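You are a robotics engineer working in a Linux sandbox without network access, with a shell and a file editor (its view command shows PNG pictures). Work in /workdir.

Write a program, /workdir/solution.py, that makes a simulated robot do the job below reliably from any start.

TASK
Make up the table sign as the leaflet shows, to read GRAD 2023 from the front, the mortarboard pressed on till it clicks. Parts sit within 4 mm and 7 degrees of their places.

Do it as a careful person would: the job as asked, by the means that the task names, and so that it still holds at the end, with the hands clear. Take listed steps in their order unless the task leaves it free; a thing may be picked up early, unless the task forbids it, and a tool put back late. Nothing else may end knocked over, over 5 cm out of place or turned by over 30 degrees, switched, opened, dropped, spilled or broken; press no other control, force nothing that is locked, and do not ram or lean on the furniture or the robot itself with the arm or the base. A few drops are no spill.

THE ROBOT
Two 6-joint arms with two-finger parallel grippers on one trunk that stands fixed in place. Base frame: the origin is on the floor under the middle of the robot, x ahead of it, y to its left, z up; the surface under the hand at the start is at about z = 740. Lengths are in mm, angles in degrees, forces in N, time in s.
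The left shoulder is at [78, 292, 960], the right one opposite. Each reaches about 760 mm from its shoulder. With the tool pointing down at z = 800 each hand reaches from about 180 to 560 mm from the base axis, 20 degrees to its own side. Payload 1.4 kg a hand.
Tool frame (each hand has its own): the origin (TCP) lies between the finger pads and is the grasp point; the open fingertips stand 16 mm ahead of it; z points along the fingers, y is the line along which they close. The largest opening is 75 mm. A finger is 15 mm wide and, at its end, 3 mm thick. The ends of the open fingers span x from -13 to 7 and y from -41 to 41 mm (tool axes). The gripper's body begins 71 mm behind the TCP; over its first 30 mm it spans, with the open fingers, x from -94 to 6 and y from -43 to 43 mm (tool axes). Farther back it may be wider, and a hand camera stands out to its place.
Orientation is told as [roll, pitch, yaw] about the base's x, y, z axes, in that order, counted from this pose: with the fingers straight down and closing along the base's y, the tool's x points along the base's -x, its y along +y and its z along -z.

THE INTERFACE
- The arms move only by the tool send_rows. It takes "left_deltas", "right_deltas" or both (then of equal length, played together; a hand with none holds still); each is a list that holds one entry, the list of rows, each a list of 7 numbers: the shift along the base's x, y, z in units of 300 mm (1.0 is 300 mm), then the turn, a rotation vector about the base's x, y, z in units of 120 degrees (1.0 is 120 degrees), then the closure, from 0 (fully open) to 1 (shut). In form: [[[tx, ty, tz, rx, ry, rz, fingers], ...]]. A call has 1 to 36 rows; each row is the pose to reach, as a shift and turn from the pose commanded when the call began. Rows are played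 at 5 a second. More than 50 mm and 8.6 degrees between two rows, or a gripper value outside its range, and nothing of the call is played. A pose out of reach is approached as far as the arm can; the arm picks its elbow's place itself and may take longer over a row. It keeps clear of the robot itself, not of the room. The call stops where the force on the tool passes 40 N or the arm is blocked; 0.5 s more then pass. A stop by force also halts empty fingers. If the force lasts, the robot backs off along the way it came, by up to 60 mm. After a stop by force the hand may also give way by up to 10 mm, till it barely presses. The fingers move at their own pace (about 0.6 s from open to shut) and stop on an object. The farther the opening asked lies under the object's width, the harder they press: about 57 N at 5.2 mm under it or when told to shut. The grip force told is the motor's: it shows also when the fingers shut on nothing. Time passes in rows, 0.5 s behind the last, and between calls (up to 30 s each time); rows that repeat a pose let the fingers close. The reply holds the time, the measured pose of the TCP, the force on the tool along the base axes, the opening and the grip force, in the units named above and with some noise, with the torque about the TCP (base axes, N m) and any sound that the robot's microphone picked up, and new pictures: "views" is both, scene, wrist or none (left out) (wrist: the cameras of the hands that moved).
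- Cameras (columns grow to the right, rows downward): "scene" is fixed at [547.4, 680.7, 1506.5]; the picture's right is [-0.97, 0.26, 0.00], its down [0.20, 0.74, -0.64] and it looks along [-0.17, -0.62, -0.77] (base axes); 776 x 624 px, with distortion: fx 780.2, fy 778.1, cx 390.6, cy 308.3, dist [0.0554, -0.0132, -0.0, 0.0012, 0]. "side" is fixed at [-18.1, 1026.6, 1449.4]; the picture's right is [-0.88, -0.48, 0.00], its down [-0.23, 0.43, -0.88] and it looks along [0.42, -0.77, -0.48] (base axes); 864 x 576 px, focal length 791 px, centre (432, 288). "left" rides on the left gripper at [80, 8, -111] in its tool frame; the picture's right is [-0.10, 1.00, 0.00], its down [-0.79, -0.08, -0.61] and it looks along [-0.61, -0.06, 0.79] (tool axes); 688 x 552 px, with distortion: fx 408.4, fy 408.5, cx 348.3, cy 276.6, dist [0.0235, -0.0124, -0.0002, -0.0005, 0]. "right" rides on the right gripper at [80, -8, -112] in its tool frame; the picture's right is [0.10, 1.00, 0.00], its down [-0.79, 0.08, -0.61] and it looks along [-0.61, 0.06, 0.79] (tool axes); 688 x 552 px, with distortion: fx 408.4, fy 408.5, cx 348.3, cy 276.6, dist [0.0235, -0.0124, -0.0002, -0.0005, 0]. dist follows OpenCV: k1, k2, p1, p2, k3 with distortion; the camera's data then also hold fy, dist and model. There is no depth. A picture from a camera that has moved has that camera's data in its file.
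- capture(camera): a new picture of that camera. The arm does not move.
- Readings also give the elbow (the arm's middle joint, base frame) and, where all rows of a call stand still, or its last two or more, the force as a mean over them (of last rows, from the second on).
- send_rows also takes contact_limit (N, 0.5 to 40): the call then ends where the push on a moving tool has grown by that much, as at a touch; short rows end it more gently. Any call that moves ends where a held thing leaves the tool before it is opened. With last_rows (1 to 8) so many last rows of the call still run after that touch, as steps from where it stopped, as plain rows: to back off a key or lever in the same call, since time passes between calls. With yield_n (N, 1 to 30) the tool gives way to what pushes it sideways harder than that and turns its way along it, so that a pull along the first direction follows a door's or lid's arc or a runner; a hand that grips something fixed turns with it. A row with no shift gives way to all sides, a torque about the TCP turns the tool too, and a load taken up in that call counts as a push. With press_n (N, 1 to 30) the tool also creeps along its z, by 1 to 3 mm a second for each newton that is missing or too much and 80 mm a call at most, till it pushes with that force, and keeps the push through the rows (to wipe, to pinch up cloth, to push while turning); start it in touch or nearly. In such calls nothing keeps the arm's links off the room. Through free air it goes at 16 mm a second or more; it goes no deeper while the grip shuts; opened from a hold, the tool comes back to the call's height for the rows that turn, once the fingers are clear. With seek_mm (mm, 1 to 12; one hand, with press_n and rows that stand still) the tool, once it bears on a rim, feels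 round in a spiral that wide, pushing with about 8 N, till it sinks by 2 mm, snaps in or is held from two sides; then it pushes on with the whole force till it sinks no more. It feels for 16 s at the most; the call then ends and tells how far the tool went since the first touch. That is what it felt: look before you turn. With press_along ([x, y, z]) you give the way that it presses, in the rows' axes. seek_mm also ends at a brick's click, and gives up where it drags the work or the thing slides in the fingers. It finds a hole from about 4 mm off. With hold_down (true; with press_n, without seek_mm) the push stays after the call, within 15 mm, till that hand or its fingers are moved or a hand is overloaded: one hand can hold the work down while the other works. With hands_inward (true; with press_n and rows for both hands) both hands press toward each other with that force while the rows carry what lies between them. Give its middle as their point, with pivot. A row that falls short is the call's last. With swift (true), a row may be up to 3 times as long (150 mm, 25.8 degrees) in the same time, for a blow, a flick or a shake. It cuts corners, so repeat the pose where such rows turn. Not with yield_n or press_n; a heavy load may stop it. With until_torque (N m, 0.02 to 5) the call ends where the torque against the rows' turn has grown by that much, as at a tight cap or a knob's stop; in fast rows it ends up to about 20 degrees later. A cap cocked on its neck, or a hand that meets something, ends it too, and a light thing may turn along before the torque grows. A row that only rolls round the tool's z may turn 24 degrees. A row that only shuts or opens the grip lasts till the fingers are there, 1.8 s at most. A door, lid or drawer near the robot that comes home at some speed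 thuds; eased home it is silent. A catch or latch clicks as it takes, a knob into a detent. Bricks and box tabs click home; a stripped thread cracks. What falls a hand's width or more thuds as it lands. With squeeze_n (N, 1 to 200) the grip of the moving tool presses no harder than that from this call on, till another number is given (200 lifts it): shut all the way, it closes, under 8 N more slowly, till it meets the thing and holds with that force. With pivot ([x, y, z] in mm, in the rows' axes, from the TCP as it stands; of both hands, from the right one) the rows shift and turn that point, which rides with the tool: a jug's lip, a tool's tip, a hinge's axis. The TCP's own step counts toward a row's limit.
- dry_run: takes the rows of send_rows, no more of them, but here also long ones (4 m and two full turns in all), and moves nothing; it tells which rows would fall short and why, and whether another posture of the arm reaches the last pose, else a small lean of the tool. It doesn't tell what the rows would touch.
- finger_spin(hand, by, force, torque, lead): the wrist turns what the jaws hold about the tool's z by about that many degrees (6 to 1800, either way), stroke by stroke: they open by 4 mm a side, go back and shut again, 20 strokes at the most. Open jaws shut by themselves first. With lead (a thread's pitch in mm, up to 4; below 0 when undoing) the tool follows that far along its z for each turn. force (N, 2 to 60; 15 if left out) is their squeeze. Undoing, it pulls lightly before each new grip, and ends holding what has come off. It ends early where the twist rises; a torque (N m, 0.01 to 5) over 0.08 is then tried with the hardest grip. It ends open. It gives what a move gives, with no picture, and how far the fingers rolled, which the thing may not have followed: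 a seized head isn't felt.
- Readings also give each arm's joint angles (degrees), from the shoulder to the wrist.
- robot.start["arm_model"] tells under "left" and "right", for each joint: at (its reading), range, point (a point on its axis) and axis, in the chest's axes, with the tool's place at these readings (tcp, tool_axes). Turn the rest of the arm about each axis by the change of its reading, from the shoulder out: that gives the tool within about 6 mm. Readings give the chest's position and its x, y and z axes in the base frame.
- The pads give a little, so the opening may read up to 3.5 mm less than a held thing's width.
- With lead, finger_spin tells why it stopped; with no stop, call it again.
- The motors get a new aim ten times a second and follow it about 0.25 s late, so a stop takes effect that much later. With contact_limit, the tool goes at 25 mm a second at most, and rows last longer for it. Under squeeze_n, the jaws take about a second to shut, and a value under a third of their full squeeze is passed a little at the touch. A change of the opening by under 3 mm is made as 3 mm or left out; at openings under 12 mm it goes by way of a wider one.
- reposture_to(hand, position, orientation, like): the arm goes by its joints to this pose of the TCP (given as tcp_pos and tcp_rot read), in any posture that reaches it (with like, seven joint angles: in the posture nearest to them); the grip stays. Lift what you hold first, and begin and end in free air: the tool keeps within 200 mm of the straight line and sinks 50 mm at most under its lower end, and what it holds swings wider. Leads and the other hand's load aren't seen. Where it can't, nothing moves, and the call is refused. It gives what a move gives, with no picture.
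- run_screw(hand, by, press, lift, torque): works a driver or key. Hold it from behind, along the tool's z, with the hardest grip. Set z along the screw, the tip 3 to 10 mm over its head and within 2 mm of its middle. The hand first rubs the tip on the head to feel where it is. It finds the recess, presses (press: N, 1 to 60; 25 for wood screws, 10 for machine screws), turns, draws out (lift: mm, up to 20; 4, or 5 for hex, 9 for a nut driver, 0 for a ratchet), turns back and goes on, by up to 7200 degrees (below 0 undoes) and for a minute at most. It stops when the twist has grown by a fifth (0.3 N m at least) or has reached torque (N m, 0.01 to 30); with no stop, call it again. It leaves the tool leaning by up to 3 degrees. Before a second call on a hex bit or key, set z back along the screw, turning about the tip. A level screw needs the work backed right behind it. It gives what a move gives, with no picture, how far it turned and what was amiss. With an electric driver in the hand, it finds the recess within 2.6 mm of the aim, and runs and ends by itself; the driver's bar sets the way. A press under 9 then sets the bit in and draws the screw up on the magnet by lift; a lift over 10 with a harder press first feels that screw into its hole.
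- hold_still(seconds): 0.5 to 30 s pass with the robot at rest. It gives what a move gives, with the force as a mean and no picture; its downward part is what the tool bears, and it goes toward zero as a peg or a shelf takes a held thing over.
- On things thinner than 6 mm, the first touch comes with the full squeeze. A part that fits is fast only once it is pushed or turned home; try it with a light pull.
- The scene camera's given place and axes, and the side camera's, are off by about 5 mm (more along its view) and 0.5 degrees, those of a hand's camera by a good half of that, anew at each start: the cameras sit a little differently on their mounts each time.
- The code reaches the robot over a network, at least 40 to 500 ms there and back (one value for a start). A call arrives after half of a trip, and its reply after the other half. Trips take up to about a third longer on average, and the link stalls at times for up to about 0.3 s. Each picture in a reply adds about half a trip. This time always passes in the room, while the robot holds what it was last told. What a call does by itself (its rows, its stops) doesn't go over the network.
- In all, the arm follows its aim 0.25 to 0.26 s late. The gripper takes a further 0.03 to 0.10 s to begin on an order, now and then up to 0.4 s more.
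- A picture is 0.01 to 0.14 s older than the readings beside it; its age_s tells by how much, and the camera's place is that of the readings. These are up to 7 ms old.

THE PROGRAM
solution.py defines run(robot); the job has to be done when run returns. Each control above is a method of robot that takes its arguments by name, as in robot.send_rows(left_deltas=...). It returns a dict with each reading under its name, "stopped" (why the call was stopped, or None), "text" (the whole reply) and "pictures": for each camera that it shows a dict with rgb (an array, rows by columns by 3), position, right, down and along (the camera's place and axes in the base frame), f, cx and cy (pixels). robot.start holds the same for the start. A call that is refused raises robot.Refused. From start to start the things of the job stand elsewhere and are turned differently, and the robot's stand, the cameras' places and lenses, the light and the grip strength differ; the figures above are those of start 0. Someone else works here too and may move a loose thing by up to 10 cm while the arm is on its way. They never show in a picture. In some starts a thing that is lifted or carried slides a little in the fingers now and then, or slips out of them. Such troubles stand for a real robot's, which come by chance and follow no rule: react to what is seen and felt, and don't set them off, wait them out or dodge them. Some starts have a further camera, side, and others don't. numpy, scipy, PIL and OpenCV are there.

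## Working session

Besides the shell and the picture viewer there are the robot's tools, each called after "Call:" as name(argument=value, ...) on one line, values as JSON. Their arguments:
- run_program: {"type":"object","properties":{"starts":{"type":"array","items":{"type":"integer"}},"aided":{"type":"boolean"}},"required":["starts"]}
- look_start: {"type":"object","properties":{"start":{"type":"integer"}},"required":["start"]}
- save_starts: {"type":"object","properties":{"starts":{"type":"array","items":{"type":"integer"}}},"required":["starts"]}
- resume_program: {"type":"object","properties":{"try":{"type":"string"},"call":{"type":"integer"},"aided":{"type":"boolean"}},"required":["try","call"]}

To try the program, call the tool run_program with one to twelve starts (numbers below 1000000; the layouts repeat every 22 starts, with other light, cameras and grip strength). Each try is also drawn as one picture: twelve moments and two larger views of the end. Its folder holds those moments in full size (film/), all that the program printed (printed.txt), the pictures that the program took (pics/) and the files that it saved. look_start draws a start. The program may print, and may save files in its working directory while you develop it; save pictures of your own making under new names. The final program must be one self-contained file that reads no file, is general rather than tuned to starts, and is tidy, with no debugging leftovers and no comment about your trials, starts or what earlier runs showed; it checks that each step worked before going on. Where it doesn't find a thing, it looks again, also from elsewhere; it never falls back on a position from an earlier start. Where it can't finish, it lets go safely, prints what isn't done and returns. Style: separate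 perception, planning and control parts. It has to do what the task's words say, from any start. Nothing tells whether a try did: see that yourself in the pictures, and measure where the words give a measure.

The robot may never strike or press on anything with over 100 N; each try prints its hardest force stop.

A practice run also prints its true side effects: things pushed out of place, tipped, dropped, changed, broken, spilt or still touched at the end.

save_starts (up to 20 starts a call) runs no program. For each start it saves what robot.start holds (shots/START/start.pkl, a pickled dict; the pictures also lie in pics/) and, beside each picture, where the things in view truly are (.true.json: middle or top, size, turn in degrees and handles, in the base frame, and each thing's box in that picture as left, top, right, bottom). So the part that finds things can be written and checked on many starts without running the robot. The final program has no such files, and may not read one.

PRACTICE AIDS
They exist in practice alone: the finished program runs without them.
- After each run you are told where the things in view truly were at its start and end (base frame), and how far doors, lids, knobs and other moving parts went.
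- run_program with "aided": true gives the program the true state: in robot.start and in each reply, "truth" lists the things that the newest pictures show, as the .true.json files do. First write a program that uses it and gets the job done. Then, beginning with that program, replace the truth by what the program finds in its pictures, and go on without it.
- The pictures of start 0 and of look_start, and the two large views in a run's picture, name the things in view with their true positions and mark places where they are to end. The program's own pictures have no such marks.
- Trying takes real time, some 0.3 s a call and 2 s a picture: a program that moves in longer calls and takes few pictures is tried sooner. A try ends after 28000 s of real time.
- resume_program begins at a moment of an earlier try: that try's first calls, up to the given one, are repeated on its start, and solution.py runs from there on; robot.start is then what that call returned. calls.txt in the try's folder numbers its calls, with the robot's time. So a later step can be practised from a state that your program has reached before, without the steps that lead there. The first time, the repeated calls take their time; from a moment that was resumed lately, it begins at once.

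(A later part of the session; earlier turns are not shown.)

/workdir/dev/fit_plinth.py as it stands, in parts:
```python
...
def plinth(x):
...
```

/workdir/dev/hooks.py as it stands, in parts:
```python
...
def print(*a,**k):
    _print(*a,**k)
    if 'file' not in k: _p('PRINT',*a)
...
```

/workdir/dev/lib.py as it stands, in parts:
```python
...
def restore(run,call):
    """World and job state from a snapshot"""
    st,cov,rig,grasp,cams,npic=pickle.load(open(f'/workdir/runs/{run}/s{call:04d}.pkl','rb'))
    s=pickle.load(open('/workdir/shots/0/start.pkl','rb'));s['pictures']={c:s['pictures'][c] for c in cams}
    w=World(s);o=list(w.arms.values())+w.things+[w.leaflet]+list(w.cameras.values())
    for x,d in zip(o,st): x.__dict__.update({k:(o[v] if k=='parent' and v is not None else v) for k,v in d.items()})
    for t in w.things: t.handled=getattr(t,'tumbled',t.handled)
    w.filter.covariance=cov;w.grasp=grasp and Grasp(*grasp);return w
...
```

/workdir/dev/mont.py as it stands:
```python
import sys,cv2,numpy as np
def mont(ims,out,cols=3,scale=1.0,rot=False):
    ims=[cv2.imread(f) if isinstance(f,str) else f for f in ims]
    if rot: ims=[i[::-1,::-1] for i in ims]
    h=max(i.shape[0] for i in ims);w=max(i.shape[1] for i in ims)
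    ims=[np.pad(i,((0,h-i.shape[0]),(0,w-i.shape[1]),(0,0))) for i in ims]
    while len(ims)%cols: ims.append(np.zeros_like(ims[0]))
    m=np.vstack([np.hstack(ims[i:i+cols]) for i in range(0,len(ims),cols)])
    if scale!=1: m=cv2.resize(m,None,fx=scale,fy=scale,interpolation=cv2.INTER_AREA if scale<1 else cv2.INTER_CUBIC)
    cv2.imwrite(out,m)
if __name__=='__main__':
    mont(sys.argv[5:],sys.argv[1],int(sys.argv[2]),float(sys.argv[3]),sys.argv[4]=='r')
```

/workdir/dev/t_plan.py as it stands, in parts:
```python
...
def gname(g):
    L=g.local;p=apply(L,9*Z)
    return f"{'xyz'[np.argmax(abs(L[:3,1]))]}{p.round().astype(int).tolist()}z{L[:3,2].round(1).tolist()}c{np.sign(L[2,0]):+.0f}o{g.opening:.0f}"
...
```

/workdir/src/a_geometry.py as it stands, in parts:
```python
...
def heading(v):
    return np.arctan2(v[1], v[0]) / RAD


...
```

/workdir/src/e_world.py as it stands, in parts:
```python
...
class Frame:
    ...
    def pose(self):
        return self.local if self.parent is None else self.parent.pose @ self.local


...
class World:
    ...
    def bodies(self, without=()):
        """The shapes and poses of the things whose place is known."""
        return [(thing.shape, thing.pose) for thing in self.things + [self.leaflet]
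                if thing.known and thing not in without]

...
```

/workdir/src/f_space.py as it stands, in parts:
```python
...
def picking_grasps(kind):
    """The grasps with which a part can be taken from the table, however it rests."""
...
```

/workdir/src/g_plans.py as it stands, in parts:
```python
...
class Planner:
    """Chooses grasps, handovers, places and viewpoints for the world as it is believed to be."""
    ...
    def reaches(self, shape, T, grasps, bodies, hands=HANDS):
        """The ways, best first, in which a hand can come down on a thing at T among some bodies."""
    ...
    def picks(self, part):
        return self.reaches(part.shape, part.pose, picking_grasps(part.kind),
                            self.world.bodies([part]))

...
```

```bash
cd /workdir && cat src/g_plans.py
```

```text
# ======================================================================================
# Planning: the moves of the job
# ======================================================================================

HOVER = 55.0
LEAST_ROOM = 4.0
LEAST_GAP = 1.5
STAND_OFF = 50.0
DROP = 2.0

Reach = collections.namedtuple("Reach", "merit hand grasp")
Handover = collections.namedtuple("Handover", "merit q grasp")
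Place = collections.namedtuple("Place", "merit pose tool leads_on")
Slide = collections.namedtuple("Slide", "merit reach goal in_the_way")


def best_first(options):
    return sorted(options, key=lambda option: -option.merit)


def nominal_room(hand, tools):
    return joint_room(joint_angles(hand, tools))


def reach_merits(room, cost):
    return np.where(room > LEAST_ROOM, np.minimum(room, 20) - cost, -np.inf)


def sign_at(T, steps):
    """The bodies of the plinth at a pose, with the parts of so many steps in their seats."""
    return [(shape_of("plinth"), T)] + [(shape_of(kind), T @ seat) for kind, seat in SEATS[:steps]]


def sweep(start, goal):
    """The poses through which the plinth passes on its way to a goal."""
    distance, angle = apart(goal, start)
    shares = np.linspace(0, 1, int(max(distance / 20, angle / 6)) + 2)
    return np.array([between(start, goal, share) for share in shares])


def grasp_gaps(bodies, T, grasps):
    """The clearance of each grasp on a thing at T, as the hand comes down on it."""
    gaps = np.zeros(len(grasps))
    for opening in {grasp.opening for grasp in grasps}:
        which = [i for i, grasp in enumerate(grasps) if grasp.opening == opening]
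        tools = np.array([shift(z=z) @ T @ grasps[i].local for i in which for z in (0, 18, 45)])
        gaps[which] = gripper_gaps(bodies, tools, opening).reshape(-1, 3).min(1)
    return gaps


@functools.lru_cache(None)
def free_seating_grasps(step):
    """The seating grasps for a step that keep clear of the sign as it stands by then."""
    kind, seat = SEATS[step]
    grasps = seating_grasps(kind)
    gaps = grasp_gaps(sign_at(np.eye(4), step), seat, grasps)
    return [grasp for grasp, gap in zip(grasps, gaps) if gap > 3]


@functools.lru_cache(None)
def meeting_poses(hand):
    """Easy poses of a tool in the room between the arms, with their joint readings."""
    random = np.random.default_rng(1)
    tools = np.tile(np.eye(4), (80000, 1, 1))
    tools[:, :3, :3] = Rotation.from_quat(random.standard_normal((len(tools), 4))).as_matrix()
    tools[:, :3, 3] = random.uniform((260, -300, 820), (580, 300, 980), (len(tools), 3))
    qs = joint_angles(hand, tools)
    easy = (joint_room(qs) > 12) & (tools[:, 2, 2] < 0.1)
    return tools[easy], qs[easy]


class Planner:
    """Chooses grasps, handovers, places and viewpoints for the world as it is believed to be."""

    def __init__(self, world):
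        self.world, self.arms, self.random = world, world.arms, np.random.default_rng(2)

    def load(self, hand):
        part = self.world.held(hand)
        return part and Load(part.shape, part.local)

    def space(self, hand, opening):
        """The room that a hand has now, the other arm included."""
        bodies = self.world.bodies([self.world.held(hand)]) + [
            (swollen(shape, ARM_BERTH), T) for shape, T in self.arms[other(hand)].bodies()]
        return Space(self.arms[hand], bodies, opening, self.load(hand))

    def route(self, hand, q, opening):
        if not joint_room(q) > 0:
            return None
        return self.space(hand, opening).route(q, self.random)

    # ----- Grasps

    def reaches(self, shape, T, grasps, bodies, hands=HANDS):
        """The ways, best first, in which a hand can come down on a thing at T among some bodies."""
        tools = T @ np.array([grasp.local for grasp in grasps])
        found = []
        for hand in hands:
            room = np.minimum(*(joint_room(self.arms[hand].angles(shift(z=z) @ tools))
                                for z in (0, HOVER)))
            found += [Reach(merit, hand, grasp) for grasp, merit
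                      in zip(grasps, reach_merits(room, [grasp.cost for grasp in grasps]))
                      if merit > -np.inf]
        gaps = grasp_gaps([(shape, T)] + FIXTURES, T, [reach.grasp for reach in found])
        found = [reach for reach, gap in zip(found, gaps) if gap > LEAST_GAP]
        gaps = grasp_gaps(bodies, T, [reach.grasp for reach in found])
        return best_first(reach._replace(merit=reach.merit + min(gap, 10))
                          for reach, gap in zip(found, gaps) if gap > LEAST_GAP)

    def picks(self, part):
        return self.reaches(part.shape, part.pose, picking_grasps(part.kind),
                            self.world.bodies([part]))

    def still_free(self, thing, planned, reach):
        """Whether a reach that was planned for a thing at one pose does for it as it lies now."""
        return (thing.known and is_near(thing.pose, planned, 25, 15)
                and bool(self.reaches(thing.shape, thing.pose, [reach.grasp],
                                      self.world.bodies([thing]), [reach.hand])))

    def can_seat(self, step, hand, grasp):
        """Whether a hand can set the part that it holds in its seat without a new grasp."""
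        closing = X if SEATS[step][0] == "cap" else Y
        return (abs(grasp.local[:3, 1] @ closing) > 0.9
                and bool(self.seatings(step, self.world.plinth.pose, [grasp], [hand])))

    def seatings(self, step, plinth, grasps=None, hands=HANDS):
        """The ways to set the part of a step in its seat, with the plinth at a pose."""
        kind, seat = SEATS[step]
        bodies = sign_at(plinth, step) + self.world.bodies(self.world.things)
        return self.reaches(shape_of(kind), plinth @ seat, grasps or free_seating_grasps(step),
                            bodies, hands)

    @staticmethod
    def deliveries(kind, picks, seatings):
        """The picks, best first, that lead to a seating at once or by way of the other hand."""
        found = []
        for pick in picks:
            direct = [seating.merit + 10 for seating in seatings
                      if seating.hand == pick.hand and seating.grasp is pick.grasp]
            far_from_top = (pick.grasp.local[2, 2] > 0.3 if kind == "cap" else
                            apply(pick.grasp.local, 9 * Z)[2] < 2 * FOOT)
            passed = [seating.merit for seating in seatings
                      if seating.hand != pick.hand and far_from_top]
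            if direct + passed:
                found.append(pick._replace(merit=pick.merit + max(direct + passed)))
        return best_first(found)

    def delivery(self, part, step):
        """The best pick from which a part gets to its seat, or None."""
        seatings = self.seatings(step, self.world.plinth.pose)
        found = []
        for pick in self.deliveries(part.kind, self.picks(part), seatings)[:16]:
            if any(s.hand == pick.hand and s.grasp is pick.grasp for s in seatings):
                return pick
            handover = self.handover(part, pick.hand, pick.grasp, seatings)
            if handover is not None:
                found.append(pick._replace(merit=pick.merit + handover.merit))
            if len(found) == 5:
                break
        return max(found, key=lambda pick: pick.merit, default=None)

    # ----- Passing a part from hand to hand

    def handover(self, part, giver, held, seatings):
        """The best way for the other hand to take a part over with a seating grasp, or None."""
        taker = other(giver)
        bodies = self.world.bodies([part])
        tools, qs = meeting_poses(giver)
        poses = tools @ inverse(held.local)
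        middles = apply(poses, part.shape.centre[None])
        below = middles * (1, 1, 0) + (TABLE_Z + 20) * Z
        large = self.world.bodies(self.world.parts) + FIXTURES[1:]
        safety = 0.2 * gaps_to(large, below, 40.0) - 0.04 * (middles[:, 0, 2] - TABLE_Z)
        found = []
        for seating in [seating for seating in seatings if seating.hand == taker][:5]:
            grasp = seating.grasp
            way_in = np.array([grasp.local @ shift(z=-back) for back in (0, 15, 30, STAND_OFF)])
            if gripper_gaps([(gripper_shape(held.opening), held.local)], way_in,
                            grasp.opening).min() < 8:
                continue
            taking = joint_angles(taker, poses @ grasp.local)
            room = np.minimum(joint_room(qs), joint_room(taking))
            travel = abs(qs - PARKED).sum(1) + abs(np.nan_to_num(taking) - PARKED).sum(1)
            merits = np.minimum(room, 25) + safety - 0.01 * travel + seating.merit
            order = np.argsort(-np.where(room > 10, merits, -np.inf))[:min(60, np.sum(room > 10))]
            for chunk in np.array_split(order, 4) if len(order) >= 4 else ():
                i = next((i for i in chunk[self._can_meet(
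                    giver, tools[chunk], held, poses[chunk] @ grasp.local, grasp, bodies)]), None)
                if i is not None:
                    found.append(Handover(merits[i], self.arms[giver].angles(tools[i]), grasp))
                    break
        return max(found, key=lambda handover: handover.merit, default=None)

    def _can_meet(self, giver, giving, held, taking, grasp, bodies):
        """Which pairs of tool poses leave both hands room to come and go."""
        free = np.ones(len(giving), bool)
        for hand, tools, opening in ((giver, giving, held.opening),
                                     (other(giver), taking, grasp.opening)):
            for back in (0, STAND_OFF):
                qs = self.arms[hand].angles(tools @ shift(z=-back))
                free &= joint_room(qs) > 6
                if free.any():
                    free[free] = Space(self.arms[hand], bodies, opening).gaps(qs[free]) > 25
        return free

    # ----- Setting a part down in a better place

    def resting_place(self, part, step, hand, grasp, slide=None):
        """The best place to lay a part that is held with this grasp, or None.

        If it can't be laid flat, it is set down at a tilt and left to settle.
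        """
        for tilt in (0, 20, -20, 40, -40, 60, -60):
            as_if = grasp._replace(local=grasp.local @ shift(z=9) @ rot_y(tilt) @ shift(z=-9))
            place = self._flat_place(part, step, hand, as_if, slide)
            if place is not None:
                lowest = apply(place.tool @ inverse(grasp.local), part.shape.hull)[:, 2].min()
                return place._replace(merit=place.merit - abs(tilt),
                                      tool=shift(z=max(TABLE_Z - lowest, 0) + DROP) @ place.tool)
        return None

    def _flat_place(self, part, step, hand, grasp, slide):
        plinth = self.world.plinth.pose
        way = sweep(plinth, slide.goal) if slide else [plinth]
        loose = self.world.bodies([part, self.world.plinth])
        taken = loose + [(self.world.plinth.shape, T) for T in way] + FIXTURES[1:]
        spots = lattice((250, -450, 0), (610, 450, 0), 30)
        free = gaps_to(taken, spots[:, None] + (TABLE_Z + 8) * Z, part.shape.radius)
        spots, free = spots[free > 12], free[free > 12]
        turns = np.array([part.shape.resting(rot_z(angle) @ rest) for rest in part.shape.rests
                          if (rest @ grasp.local)[2, 2] < -0.5 for angle in range(0, 360, 20)])
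        if not len(turns):
            return None
        poses = np.tile(turns, (len(spots), 1, 1))
        poses[:, :3, 3] += np.repeat(spots, len(turns), axis=0)
        room = np.minimum(*(nominal_room(hand, shift(z=z) @ poses @ grasp.local) for z in (0, HOVER)))
        merits = (reach_merits(room - 4, 0) + 0.2 * np.repeat(np.minimum(free, 40), len(turns))
                  - 0.01 * np.linalg.norm(poses[:, :3, 3] - part.pose[:3, 3], axis=1)
                  - 0.5 * apply(poses, part.shape.centre[None])[:, 0, 2] + 0.5 * TABLE_Z)
        poses, merits = poses[merits > -np.inf], merits[merits > -np.inf]
        if not len(poses):
            return None

        seatings = self.seatings(step, way[-1])
        grasps = [g for g in picking_grasps(part.kind) if (turns @ g.local)[:, 2, 2].min() < -0.6]
        onward = self.deliveries(part.kind, [Reach(-g.cost, h, g) for g in grasps for h in HANDS],
                                 seatings)
        stopover = -100 - 0.1 * np.linalg.norm(poses[:, :2, 3] - (350, 0), axis=1)
        merits = merits + np.max([stopover] + [pick.merit + reach_merits(
            nominal_room(pick.hand, poses @ pick.grasp.local) - 4, 0) for pick in onward[:40]], 0)
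        order = np.argsort(-merits)
        fallback = None
        for i in np.r_[order[:10], order[10:600:10]]:
            if self.reaches(part.shape, shift(z=DROP) @ poses[i], [grasp], self.world.bodies([part]),
                            [hand]):
                picks = self.reaches(part.shape, poses[i], grasps, loose + sign_at(way[-1], step))
                place = Place(merits[i], poses[i], poses[i] @ grasp.local,
                              bool(self.deliveries(part.kind, picks, seatings)))
                if place.leads_on:
                    return place
                fallback = fallback or place
        return fallback

    def relocation(self, part, step, slide=None):
        """The best pick for laying a part in a better place, or None."""
        picks = self.picks(part)
        found = []
        for pick in picks[:3] + picks[3::max(len(picks) // 12, 1)]:
            place = self.resting_place(part, step, pick.hand, pick.grasp, slide)
            if place is not None:
                found.append(pick._replace(merit=pick.merit + place.merit + 100 * place.leads_on))
            if sum(pick.merit > 100 for pick in found) == 3:
                break
        return max(found, key=lambda pick: pick.merit, default=None)

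    # ----- Sliding the plinth to where the hands reach all its seats

    @staticmethod
    def seat_merits(poses, step):
        """How well each hand reaches a step's seat, for a stack of poses of the plinth."""
        merits = {hand: np.full(len(poses), -np.inf) for hand in HANDS}
        for grasp in free_seating_grasps(step):
            tools = poses @ SEATS[step][1] @ grasp.local
            cramped = tools[:, 0, 3] < 340
            cramped[cramped] = gripper_gaps(FIXTURES[1:], tools[cramped], grasp.opening) < 12
            for hand in HANDS:
                room = np.minimum(*(nominal_room(hand, shift(z=z) @ tools) for z in (0, HOVER)))
                merits[hand] = np.maximum(merits[hand], reach_merits(room - 3 - 90 * cramped,
                                                                     2 * grasp.cost))
        return merits

    def seats_in_reach(self, steps, plinth, spare=0.0):
        return all(max(self.seat_merits(plinth[None], step).values()) > spare
                   and self.seatings(step, plinth) for step in steps)

    def slide(self, parts):
        """The best move of the plinth, given the parts that are left by step, or None."""
        plinth, leaflet = self.world.plinth, self.world.bodies(self.world.things)
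        now = plinth.pose
        places = lattice((330, -100, -60), (470, 100, 60), 20)
        goals = rot_z(places[:, 2] + heading(now[:, 0]))
        goals[:, :3, 3] = np.c_[places[:, :2], np.full(len(places), now[2, 3])]
        merits = -0.02 * np.linalg.norm(goals[:, :3, 3] - now[:3, 3], axis=1) - 0.06 * abs(places[:, 2])
        merits -= 100 * (gaps_to(FIXTURES[1:] + leaflet, apply(goals, plinth.shape.hull)) < 30)
        picks = {step: self.reaches(part.shape, part.pose, picking_grasps(part.kind), leaflet)
                 for step, part in parts.items() if part.known}
        for step in parts:
            by_hand = self.seat_merits(goals, step)
            either = np.maximum(*by_hand.values())
            takers = {other(pick.hand) for pick in picks.get(step, ()) if pick.merit > 15}
            merits = merits + 0.4 * np.max([either - 12] + [by_hand[hand] for hand in takers], 0)

        reaches = self.reaches(plinth.shape, now, sliding_grasps(), self.world.bodies([plinth]))
        holds = np.array([reach.merit + reach_merits(nominal_room(
            reach.hand, goals @ reach.grasp.local) - 4, 0) for reach in reaches]).reshape(-1, len(goals))
        merits += 0.3 * (holds.max(0, initial=-np.inf) - 45)
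        bother = {step: 4 if self.picks(parts[step]) else 40 for step in picks}
        best = Slide(-np.inf, None, None, None)
        for i in np.argsort(-merits)[:min(np.sum(merits > -50), 150)]:
            way, reach = sweep(now, goals[i]), reaches[holds[:, i].argmax()]
            if merits[i] > best.merit and self._can_slide(reach, way):
                in_the_way = [step for step in picks
                              if self._in_the_way(parts[step], step, picks[step], way)]
                merit = merits[i] - sum(bother[step] for step in in_the_way)
                if merit > best.merit and self.seats_in_reach(parts, goals[i], 3):
                    best = Slide(merit, reach, goals[i], in_the_way)
        return best if best.reach else None

    def _can_slide(self, reach, way):
        plinth, arm = self.world.plinth, self.arms[reach.hand]
        fixed = self.world.bodies(self.world.things)
        gaps = gaps_to(fixed + FIXTURES[1:], apply(way, plinth.shape.hull))
        qs = arm.angles(way @ reach.grasp.local)
        return (gaps.min() > min(gaps[0] - 1, 25) and joint_room(qs).min() > LEAST_ROOM
                and Space(arm, fixed, reach.grasp.opening).gaps(qs).min() > 25)

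    def _in_the_way(self, part, step, picks, way):
        """Whether the plinth would run into a part, or the sign would hem it in."""
        gaps = gaps_to([(self.world.plinth.shape, np.eye(4))],
                       apply(inverse(way) @ part.pose, part.shape.hull))
        grasps = [pick.grasp for pick in picks[:12]]
        return (gaps.min() < min(gaps[0] - 1, 20)
                or not np.any(grasp_gaps(sign_at(way[-1], step), part.pose, grasps) > 8))

    # ----- Viewpoints

    def viewpoints(self, hand, target, distance, facing=None, watched=None):
        """Joint readings, best first, from which a hand's camera sees a point well.

        With facing, the point lies on a flat thing with that normal, to be seen from either side.
        """
        arm, count = self.arms[hand], 6000
        mount = self.world.cameras[hand].local
        yaw, pitch, roll = self.random.uniform((-150, -30, -50), (150, 65, 50), (count, 3)).T
        tools = rot_z(yaw) @ rot_y(-pitch) @ rot_x(roll) @ DOWN
        spots = self.random.uniform((-0.3, -0.4, 1), (0.3, -0.18, 1), (count, 3))
        depths = self.random.uniform(0.9, 1.9, count)
        spots = apply(mount, spots * distance * depths[:, None])
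        tools[:, :3, 3] = target - (tools[:, :3, :3] @ spots[..., None])[..., 0]
        eyes = apply(tools, mount[None, :3, 3])[:, 0]
        sights = unit(eyes - target)
        qs = joint_angles(hand, tools)
        merits = (reach_merits(joint_room(qs) - 4, 12 * depths)
                  - 0.02 * abs(np.nan_to_num(qs) - arm.q).sum(1))
        if facing is None:
            merits += 20 * np.minimum(sights[:, 2], 0.85)
        else:
            merits += 30 * np.minimum(abs(sights @ facing), 0.75) - 20 * abs(sights[:, 2] - 0.5)
        merits[tools[:, 2, 3] < TABLE_Z + 80] = -np.inf
        order = np.argsort(-merits)[:np.sum(merits > -np.inf)]
        screens = self.world.bodies([watched]) + self.arms[other(hand)].bodies()
        lines = target + np.linspace(0.15, 0.9, 16)[:, None] * (eyes[order] - target)[:, None]
        order = order[gaps_to(screens, lines) > 10]
        space = self.space(hand, FULL_OPENING)
        for first in range(0, len(order), 50):
            qs = arm.angles(tools[order[first:first + 50]])
            qs = qs[joint_room(qs) > LEAST_ROOM]
            yield from qs[space.gaps(qs) > 32] if len(qs) else ()
```

```bash
cd /workdir && cat dev/lib.py dev/sm.py dev/lg.sh dev/t_plan.py; ls runs/016_start47 | head -20; ls runs/016_start47/*.pkl | tail; tail -30 runs/016_start47/printed.txt
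```

```text
import glob as _g,os as _o
_o.environ.setdefault('OPENBLAS_NUM_THREADS','1')
for _f in sorted(_g.glob('/workdir/src/*.py')): exec(compile(open(_f).read(),_f,'exec'))
import sys,pickle,json,time
sys.path.insert(0,'/workdir/dev')
from mont import mont
np.set_printoptions(precision=2,suppress=True,linewidth=220)
KIND={'sign plinth':'plinth','mortarboard':'cap','g-shaped letter':'G','r-shaped letter':'R','a-shaped letter':'A','d-shaped letter':'D','two-shaped numeral':'2','zero-shaped numeral':'0','three-shaped numeral':'3'}
def true_things(s):
    out={}
    for f in _g.glob(f'/workdir/shots/{s}/pics/*.true.json'):
        for t in json.load(open(f))['things']:
            if t['name'] not in KIND: continue
            k=KIND[t['name']];sh=shape_of(k);x,y=t['centre'][:2];T=sh.resting(rot_z(t['yaw'])@sh.rests[0],x,y)
            if k=='cap': T=T@shift(0,2,0)
            out[k,x,y]=(k,T)
    return list(out.values())
def draw(world,pic,scale=1.5,gamma=0.7,seen=None):
    im=(255*(pic.rgb[...,::-1]/255.)**gamma).astype(np.uint8);im[pic.screen>0,2]//=2
    im=cv2.resize(im,None,fx=scale,fy=scale,interpolation=cv2.INTER_CUBIC)
    back=inverse(world.cameras[pic.camera].pose)
    def dot(p,c): cv2.circle(im,tuple(np.round(((p+0.5)*scale-0.5)*16).astype(int)),10,c,-1,cv2.LINE_AA,4)
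    for t in world.things:
        if not t.known: continue
        T=back@t.pose;o=visible_outline(pic,t.shape,T,world._screens(pic,[t]))
        if len(o.points)==0: continue
        px,n,_=project_outline(pic,o,T);off,w=nearest_edges(pic,px,n,1.5)
        for p,ok in zip(px,(w>0)&(abs(off)<0.8)): dot(p,(0,255,0) if ok else (0,0,255))
    if world.leaflet.known:
        P=apply(back@world.leaflet.pose@rot_y(30),shell((0,-210,0),(0,210,297),6));P=P[pic.shows(P)]
        L=apply(inverse(back@world.leaflet.pose@rot_y(30)),P);P=P[(abs(L[:,1])>209)|(L[:,2]<1)|(L[:,2]>296)]
        for p in pic.project(P): dot(p,(255,0,255))
    return im
def restore(run,call):
    """World and job state from a snapshot"""
    st,cov,rig,grasp,cams,npic=pickle.load(open(f'/workdir/runs/{run}/s{call:04d}.pkl','rb'))
    s=pickle.load(open('/workdir/shots/0/start.pkl','rb'));s['pictures']={c:s['pictures'][c] for c in cams}
    w=World(s);o=list(w.arms.values())+w.things+[w.leaflet]+list(w.cameras.values())
    for x,d in zip(o,st): x.__dict__.update({k:(o[v] if k=='parent' and v is not None else v) for k,v in d.items()})
    for t in w.things: t.handled=getattr(t,'tumbled',t.handled)
    w.filter.covariance=cov;w.grasp=grasp and Grasp(*grasp);return w
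def picture_at(run,call,w):
    caps=[int(l.split()[0]) for l in open(f'/workdir/runs/{run}/calls.txt') if 'capture' in l]
    fs=sorted((f for f in _g.glob(f'/workdir/runs/{run}/pics/*.png') if '/000_' not in f),key=lambda f:int(f.split('/')[-1].split('_')[0]));assert len(fs)==len(caps),(len(fs),len(caps))
    f=fs[caps.index(call)];cam=f.split('_')[-1][:-4]
    d=json.load(open(f[:-3]+'json'));d=d.get('camera',d) if isinstance(d.get('camera'),dict) else d;d['rgb']=cv2.imread(f)[...,::-1]
    return w.develop(cam,d)
def catch_up(run,w,call):
    """arm readings as they were at a call"""
    t=[float(l.split()[1]) for l in open(f'/workdir/runs/{run}/calls.txt') if l.split()[0]==str(call)][0]
    m=[r for n,k,r,a in pickle.load(open(f'/workdir/runs/{run}/moves.pkl','rb')) if r['clock']<=t+0.05]
    w.take(m[-1])
import sys,re,glob
for r in sys.argv[1:]:
  for d in sorted(glob.glob(f'/workdir/runs/{r}*')):
    out=[]
    for l in open(d+'/log.txt'):
        m=re.match(r'\[(\d+) \d+\]\s+(\S+)\s*(.*)',l)
        if not m: continue
        c,k,rest=m.groups()
        if k=='SEAT': out.append(f" {rest.split()[0]}@{c}")
        elif k=='INSERT': out.append('.')
        elif k=='wiggle': out.append('w')
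        elif k in('RELOCATE','LAY_DOWN'): out.append(f" {k[:3].lower()}({rest.split()[0]})")
        elif k=='SLIDE': out.append(' slide')
        elif k=='PRINT': out.append(f" <{c}:{rest.replace('Trouble: ','')}>")
        elif k=='pic' and 'LOST' in rest: out.append(f" lost{c}{re.search(r'LOST., (.*?])',rest).group(1)}")
        elif k=='!!': out.append(f' !!{c}')
    print(d.split('/')[-1],''.join(out)[:1500])
#!/bin/bash
# usage: lg.sh run from_call to_call
awk -v a=$2 -v b=$3 '{n=substr($1,2)+0} /^\[/ && n>=a && n<=b' /workdir/runs/$1/log.txt | sed -E 's/ (G|R|A|D|2|0|3|ca):0\.[0-9]+//g; s/ err \[[-0-9., ]+\] \[/ [/; s/  +/ /g; s/\[ /[/g' | grep -v 'travel . \[-20. -5' | cut -c1-${4:-170}
exec(open('/workdir/dev/lib.py').read())
def true_world(s):
    st=pickle.load(open(f'shots/{s}/start.pkl','rb'))
    w=World(st);pics=[w.develop(c,st['pictures'][c]) for c in ('scene','side','left','right') if c in st['pictures']]
    w.find_leaflet(pics)
    tr=true_things(s)
    for s2 in (s+22,):
        if len(tr)<10 and s2<40: tr+=[t for t in true_things(s2) if not any(apart(t[1],u[1])[0]<10 for u in tr)]
    for k,T in sorted(tr,key=lambda t:t[1][1,3]):
        t=next((t for t in w.things if t.kind==k and t.local is None),None)
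        if t: w.put(t,None,T,NUDGED)
    return w
def gname(g):
    L=g.local;p=apply(L,9*Z)
    return f"{'xyz'[np.argmax(abs(L[:3,1]))]}{p.round().astype(int).tolist()}z{L[:3,2].round(1).tolist()}c{np.sign(L[2,0]):+.0f}o{g.opening:.0f}"
if __name__=='__main__':
  for s in map(int,sys.argv[1:]):
    w=true_world(s);pl=Planner(w);t0=time.time()
    parts=dict(enumerate(w.parts));now=w.plinth.pose
    def reloc(i,sl):
        p=parts[i];pk=pl.relocation(p,i,sl)
        if pk is None: return f' [{p.kind} NO RELOC]'
        P=pl.resting_place(p,i,pk.hand,pk.grasp,sl);T=P.pose;w.put(p,None,T,NUDGED)
        return f' [{p.kind}>{T[0,3]:.0f},{T[1,3]:.0f}{"" if P.leads_on else " DEAD"}{"" if abs(T[2,2])<.1 or p.kind=="cap" else " UP"}]'
    msg=f"{s} {now[:2,3].round()} {heading(now[:,0]):.0f}"
    if not pl.seats_in_reach(parts,now):
        sl=pl.slide(parts)
        if sl is None: print(s,'NO SLIDE');continue
        msg+=f" -> {sl.goal[:2,3].round()} {heading(sl.goal[:,0]):.0f} {sl.reach.hand[0]}{'B' if sl.reach.grasp.width<20 else ''} {'' if pl.seats_in_reach(parts,sl.goal) else 'BADGOAL'}"
        for i in sl.in_the_way: msg+=reloc(i,sl)
        w.put(w.plinth,None,sl.goal,NUDGED)
    for i,p in parts.items():
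        if p.known:
            pk=pl.delivery(p,i)
            for _ in range(3):
                if pk is None: msg+=reloc(i,None);pk=pl.delivery(p,i)
            msg+=f' {p.kind}:'+(f'{pk.hand[0]}{pk.merit:.0f}' if pk else 'NONE')
        w.put(p,w.plinth,SEATS[i][1],NUDGED)
    print(msg,f'{time.time()-t0:.1f}s',flush=True)
calls.txt
film
film.png
log.txt
moves.pkl
o001_scene.jpg
o002_side.jpg
o003_left.jpg
o004_right.jpg
o005_scene.jpg
o006_side.jpg
o007_left.jpg
o008_right.jpg
o009_scene.jpg
o010_left.jpg
o011_left.jpg
o012_left.jpg
o013_left.jpg
o014_scene.jpg
o015_right.jpg
runs/016_start47/s0433.pkl
runs/016_start47/s0437.pkl
runs/016_start47/s0441.pkl
runs/016_start47/s0445.pkl
runs/016_start47/s0449.pkl
runs/016_start47/s0452.pkl
runs/016_start47/s0457.pkl
runs/016_start47/s0460.pkl
runs/016_start47/s0465.pkl
runs/016_start47/s0469.pkl
Trouble: the 0 isn't where it was
Trouble: the 3 slipped from the right hand
Trouble: found no way to move the 3
Trouble: found no way to move the 3
Trouble: found no way to move the 3
Trouble: found no way to move the 3
Trouble: found no way to move the 3
Trouble: found no way to move the 3
Trouble: found no way to move the 3
Trouble: found no way to move the 3
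Trouble: the 3 isn't where it was
Trouble: the 3 isn't where it was
Trouble: found no way to move the 3
Trouble: found no way to move the 3
Trouble: found no way to move the 3
Not in place: 3, cap
calls 473 pics 234 clock 796 cpu 89
```

```bash
cd /workdir && dev/lg.sh 016_start47 395 470 220
```

```text
[395 716] pic 170 left pl*:0.85 2*:0.90 2seat[0.6 -0.1 -0.4 -0.1 -0.3 0.2] 0.1s
[395 716] SURVEY
[398 727] pic 171 scene pl:0.84 0.1s
[399 727] pic 172 side pl:0.81 0.1s
[400 727] pic 173 left 0.0s
[401 727] pic 174 right pl:0.82 0.1s
[401 727] CLOSE_ON 3 right x[0, -5, 8]z[0.0, 0.87, 0.5]c-1o58 m93
[402 734] travel r [-16. 35. 99. 15. 79. -18.] [517. -409.8 814.7]
[403 734] pic 175 scene 0.1s
[404 734] pic 176 right 3*:0.81 3[549. -407. 748.]@-87 0.0s
[404 734] confirm 3 True
[405 737] glide r 35.4 err [1.2 0.9 1.4 0.1 -0.5 0. ] F [0.2 -0.3 1.1] w 57.9
[406 737] pic 177 right 3*:0.82 3[549. -407. 748.]@-87 0.0s
[407 739] glide r 21.6 err [-0.8 0.7 -1.2 0. 0.1 -0. ] F [0. 0.5 2.1] w 57.9
[408 741] grip r 36.0 35.2 True moved [-0.2 0.2 -0.4 0. -0.1 -0. ]
[409 743] glide r 55.0 err [-1.1 0. -2.5 0.1 0.4 -0. ] F [0.1 0.5 -2. ] w 35.2
[410 743] pic 178 right 3*:0.70 3held[-0.9 -0.1 1.2 -0. 0.1 0.1] 0.1s
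[410 743] HAND_OVER 3 y[-4, 0, 48]z[-0.5, -0.0, -0.87]c-1o30 m41
[411 749] !! send_rows stopped in row 26 (right hand): the held thing left the tool; the commanded pose is now the measured one ['heard: thud', 'stopped in row 26 (right hand): the held thing left the tool; the commanded
[411 749] PRINT Trouble: the 3 slipped from the right hand
[411 749] SURVEY
[414 757] pic 179 scene pl:0.86 ('NEW', ['3']) 0.6s
[415 757] pic 180 side pl:0.82 0.1s
[416 757] pic 181 left 0.0s
[417 757] pic 182 right pl:0.81 0.1s
[417 757] RELOCATE 3 7
[417 757] PRINT Trouble: found no way to move the 3
[417 757] SURVEY
[418 757] pic 183 scene pl:0.84 0.1s
[419 757] pic 184 side pl:0.81 0.1s
[420 757] pic 185 left 0.0s
[421 757] pic 186 right pl:0.84 0.1s
[421 757] RELOCATE 3 7
[421 757] PRINT Trouble: found no way to move the 3
[421 757] SURVEY
[422 757] pic 187 scene pl:0.82 0.1s
[423 757] pic 188 side pl:0.81 0.1s
[424 757] pic 189 left 0.0s
[425 757] pic 190 right pl:0.83 0.1s
[425 757] RELOCATE 3 7
[425 757] PRINT Trouble: found no way to move the 3
[425 757] SURVEY
[426 757] pic 191 scene pl:0.84 0.1s
[427 757] pic 192 side pl:0.81 0.1s
[428 757] pic 193 left 0.0s
[429 757] pic 194 right pl:0.82 0.1s
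[429 757] RELOCATE 3 7
[429 757] PRINT Trouble: found no way to move the 3
[429 757] SURVEY
[430 757] pic 195 scene pl:0.82 0.1s
[431 757] pic 196 side pl:0.83 0.1s
[432 757] pic 197 left 0.0s
[433 757] pic 198 right pl:0.84 0.1s
[433 757] RELOCATE 3 7
[433 757] PRINT Trouble: found no way to move the 3
[433 757] SURVEY
[434 757] pic 199 scene pl:0.86 0.1s
[435 757] pic 200 side pl:0.81 0.1s
[436 757] pic 201 left 0.0s
[437 757] pic 202 right pl:0.80 0.1s
[437 757] RELOCATE 3 7
[437 757] PRINT Trouble: found no way to move the 3
[437 757] SURVEY
[438 757] pic 203 scene pl:0.83 0.1s
[439 757] pic 204 side pl:0.82 0.1s
[440 757] pic 205 left 0.0s
[441 757] pic 206 right pl:0.82 0.1s
[441 757] RELOCATE 3 7
[441 757] PRINT Trouble: found no way to move the 3
[441 757] SURVEY
[442 757] pic 207 scene pl:0.85 0.1s
[443 757] pic 208 side pl:0.80 0.1s
[444 757] pic 209 left 0.0s
[445 757] pic 210 right pl:0.80 0.1s
[445 757] RELOCATE 3 7
[445 757] PRINT Trouble: found no way to move the 3
[445 757] SURVEY
[446 757] pic 211 scene pl:0.83 0.1s
[447 757] pic 212 side pl:0.83 0.1s
[448 757] pic 213 left 0.0s
[449 757] pic 214 right pl:0.81 0.1s
[449 757] CLOSE_ON 3 left x[0, 3, 8]z[-0.0, -0.98, -0.17]c-1o58 m89
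[450 777] travel l [3. 74. 28. 81. 80. 88.] [567. 208.8 804. ]
[451 777] pic 215 scene pl:0.84 0.2s
[452 777] pic 216 left | MISS ('LOST', ['3']) 3? 0.7s
[452 777] PRINT Trouble: the 3 isn't where it was
[452 777] SURVEY
[454 783] pic 217 scene pl:0.85 ('NEW', ['3']) 0.6s
[455 783] pic 218 side pl:0.83 0.1s
[456 783] pic 219 left 0.0s
[457 783] pic 220 right pl:0.80 0.1s
[457 783] CLOSE_ON 3 left x[0, 5, 8]z[-0.0, -0.87, -0.5]c+1o58 m90
[458 790] travel l [5. 72. 29. 80. 59. -88.] [574. 213.1 817.8]
[459 790] pic 221 scene pl:0.86 0.1s
[460 790] pic 222 left 3*:0.76 pl:0.77 3[578.3 228.8 748.3]@176 0.1s
[460 790] confirm 3 True
[460 790] PRINT Trouble: the 3 isn't where it was
[460 790] SURVEY
[462 796] pic 223 scene pl:0.83 0.1s
[463 796] pic 224 side pl:0.81 0.1s
[464 796] pic 225 left 0.0s
[465 796] pic 226 right pl:0.83 0.1s
[465 796] RELOCATE 3 7
[465 796] PRINT Trouble: found no way to move the 3
[465 796] SURVEY
[466 796] pic 227 scene pl:0.86 0.1s
[467 796] pic 228 side pl:0.82 0.1s
[468 796] pic 229 left 0.0s
[469 796] pic 230 right pl:0.83 0.1s
[469 796] RELOCATE 3 7
[469 796] PRINT Trouble: found no way to move the 3
[469 796] SURVEY
[470 796] pic 231 scene pl:0.84 0.1s
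```

```bash
cd /workdir && python3 dev/mont.py /tmp/m.jpg 2 0.8 n runs/016_start47/o221_scene.jpg runs/016_start47/o222_left.jpg runs/016_start47/o216_left.jpg runs/016_start47/o180_side.jpg && cat > dev/t_47.py <<'E'
exec(open('/workdir/dev/t_plan.py').read().split("if __name__")[0])
for c in (433,449,457,465):
    w=restore('016_start47',c);pl=Planner(w)
    p=[t for t in w.parts if t.kind=='3'][0]
    print(c,p.known and (p.middle,p.pose[:3,:3].round(2).tolist()),w.plinth.middle,heading(w.plinth.pose[:,0]),w.leaflet.pose[:3,3],heading(w.leaflet.pose[:,0]))
    if not p.known: continue
    print(len(pl.picks(p)),[ (r.hand,gname(r.grasp),round(r.merit)) for r in pl.picks(p)][:5])
    print(' nobodies',[(r.hand,gname(r.grasp),round(r.merit)) for r in pl.reaches(p.shape,p.pose,picking_grasps('3'),[])][:8])
    print(' noleaf',len(pl.reaches(p.shape,p.pose,picking_grasps('3'),w.bodies([p,w.leaflet]))))
E
python3 dev/t_47.py
```

```text
433 (array([572.09, 229.66, 748.13]), [[-1.0, -0.0, 0.06], [0.06, -0.0, 1.0], [-0.0, 1.0, 0.0]]) [373.8  -27.83 779.28] 127.14381259334722 [ 740.   -193.78  740.  ] 2.8
0 []
 nobodies []
 noleaf 0
449 (array([572.16, 229.52, 748.14]), [[-1.0, -0.0, 0.06], [0.06, -0.0, 1.0], [-0.0, 1.0, 0.0]]) [373.83 -27.83 779.27] 127.12964666580363 [ 740.   -193.78  740.  ] 2.8
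2 [('left', 'x[0, 3, 8]z[-0.0, -1.0, -0.2]c-1o58', 12), ('left', 'x[0, 3, 8]z[-0.0, -1.0, -0.2]c-1o46', 9)]
 nobodies [('left', 'x[0, 3, 8]z[-0.0, -1.0, -0.2]c-1o58', 12), ('left', 'x[0, 3, 8]z[-0.0, -1.0, -0.2]c-1o46', 9)]
 noleaf 2
457 (array([572.04, 229.48, 748.01]), [[-1.0, 0.0, 0.04], [0.04, -0.0, 1.0], [0.0, 1.0, 0.0]]) [373.84 -27.84 779.26] 127.12628276504249 [ 740.   -193.78  740.  ] 2.8
8 [('left', 'x[0, 3, 8]z[-0.0, -1.0, -0.2]c-1o58', 13), ('left', 'x[0, 4, 8]z[-0.0, -0.9, -0.3]c-1o58', 13), ('left', 'x[0, 5, 8]z[-0.0, -0.9, -0.5]c+1o58', 11), ('left', 'x[0, 5, 8]z[-0.0, -0.8, -0.6]c+1o58', 11), ('left', 'x[0, 3, 8]z[-0.0, -1.0, -0.2]c-1o46', 10)]
 nobodies [('left', 'x[0, 3, 8]z[-0.0, -1.0, -0.2]c-1o58', 13), ('left', 'x[0, 4, 8]z[-0.0, -0.9, -0.3]c-1o58', 13), ('left', 'x[0, 5, 8]z[-0.0, -0.9, -0.5]c+1o58', 11), ('left', 'x[0, 5, 8]z[-0.0, -0.8, -0.6]c+1o58', 11), ('left', 'x[0, 3, 8]z[-0.0, -1.0, -0.2]c-1o46', 10), ('left', 'x[0, 4, 8]z[-0.0, -0.9, -0.3]c-1o46', 10), ('left', 'x[0, 5, 8]z[-0.0, -0.9, -0.5]c+1o46', 8), ('left', 'x[0, 5, 8]z[-0.0, -0.8, -0.6]c+1o46', 8)]
 noleaf 8
465 (array([572.5 , 229.  , 748.28]), [[-1.0, 0.0, 0.05], [0.05, -0.0, 1.0], [0.0, 1.0, 0.0]]) [373.86 -27.9  779.23] 127.11059482318255 [ 740.   -193.78  740.  ] 2.8
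0 []
 nobodies []
 noleaf 0
```

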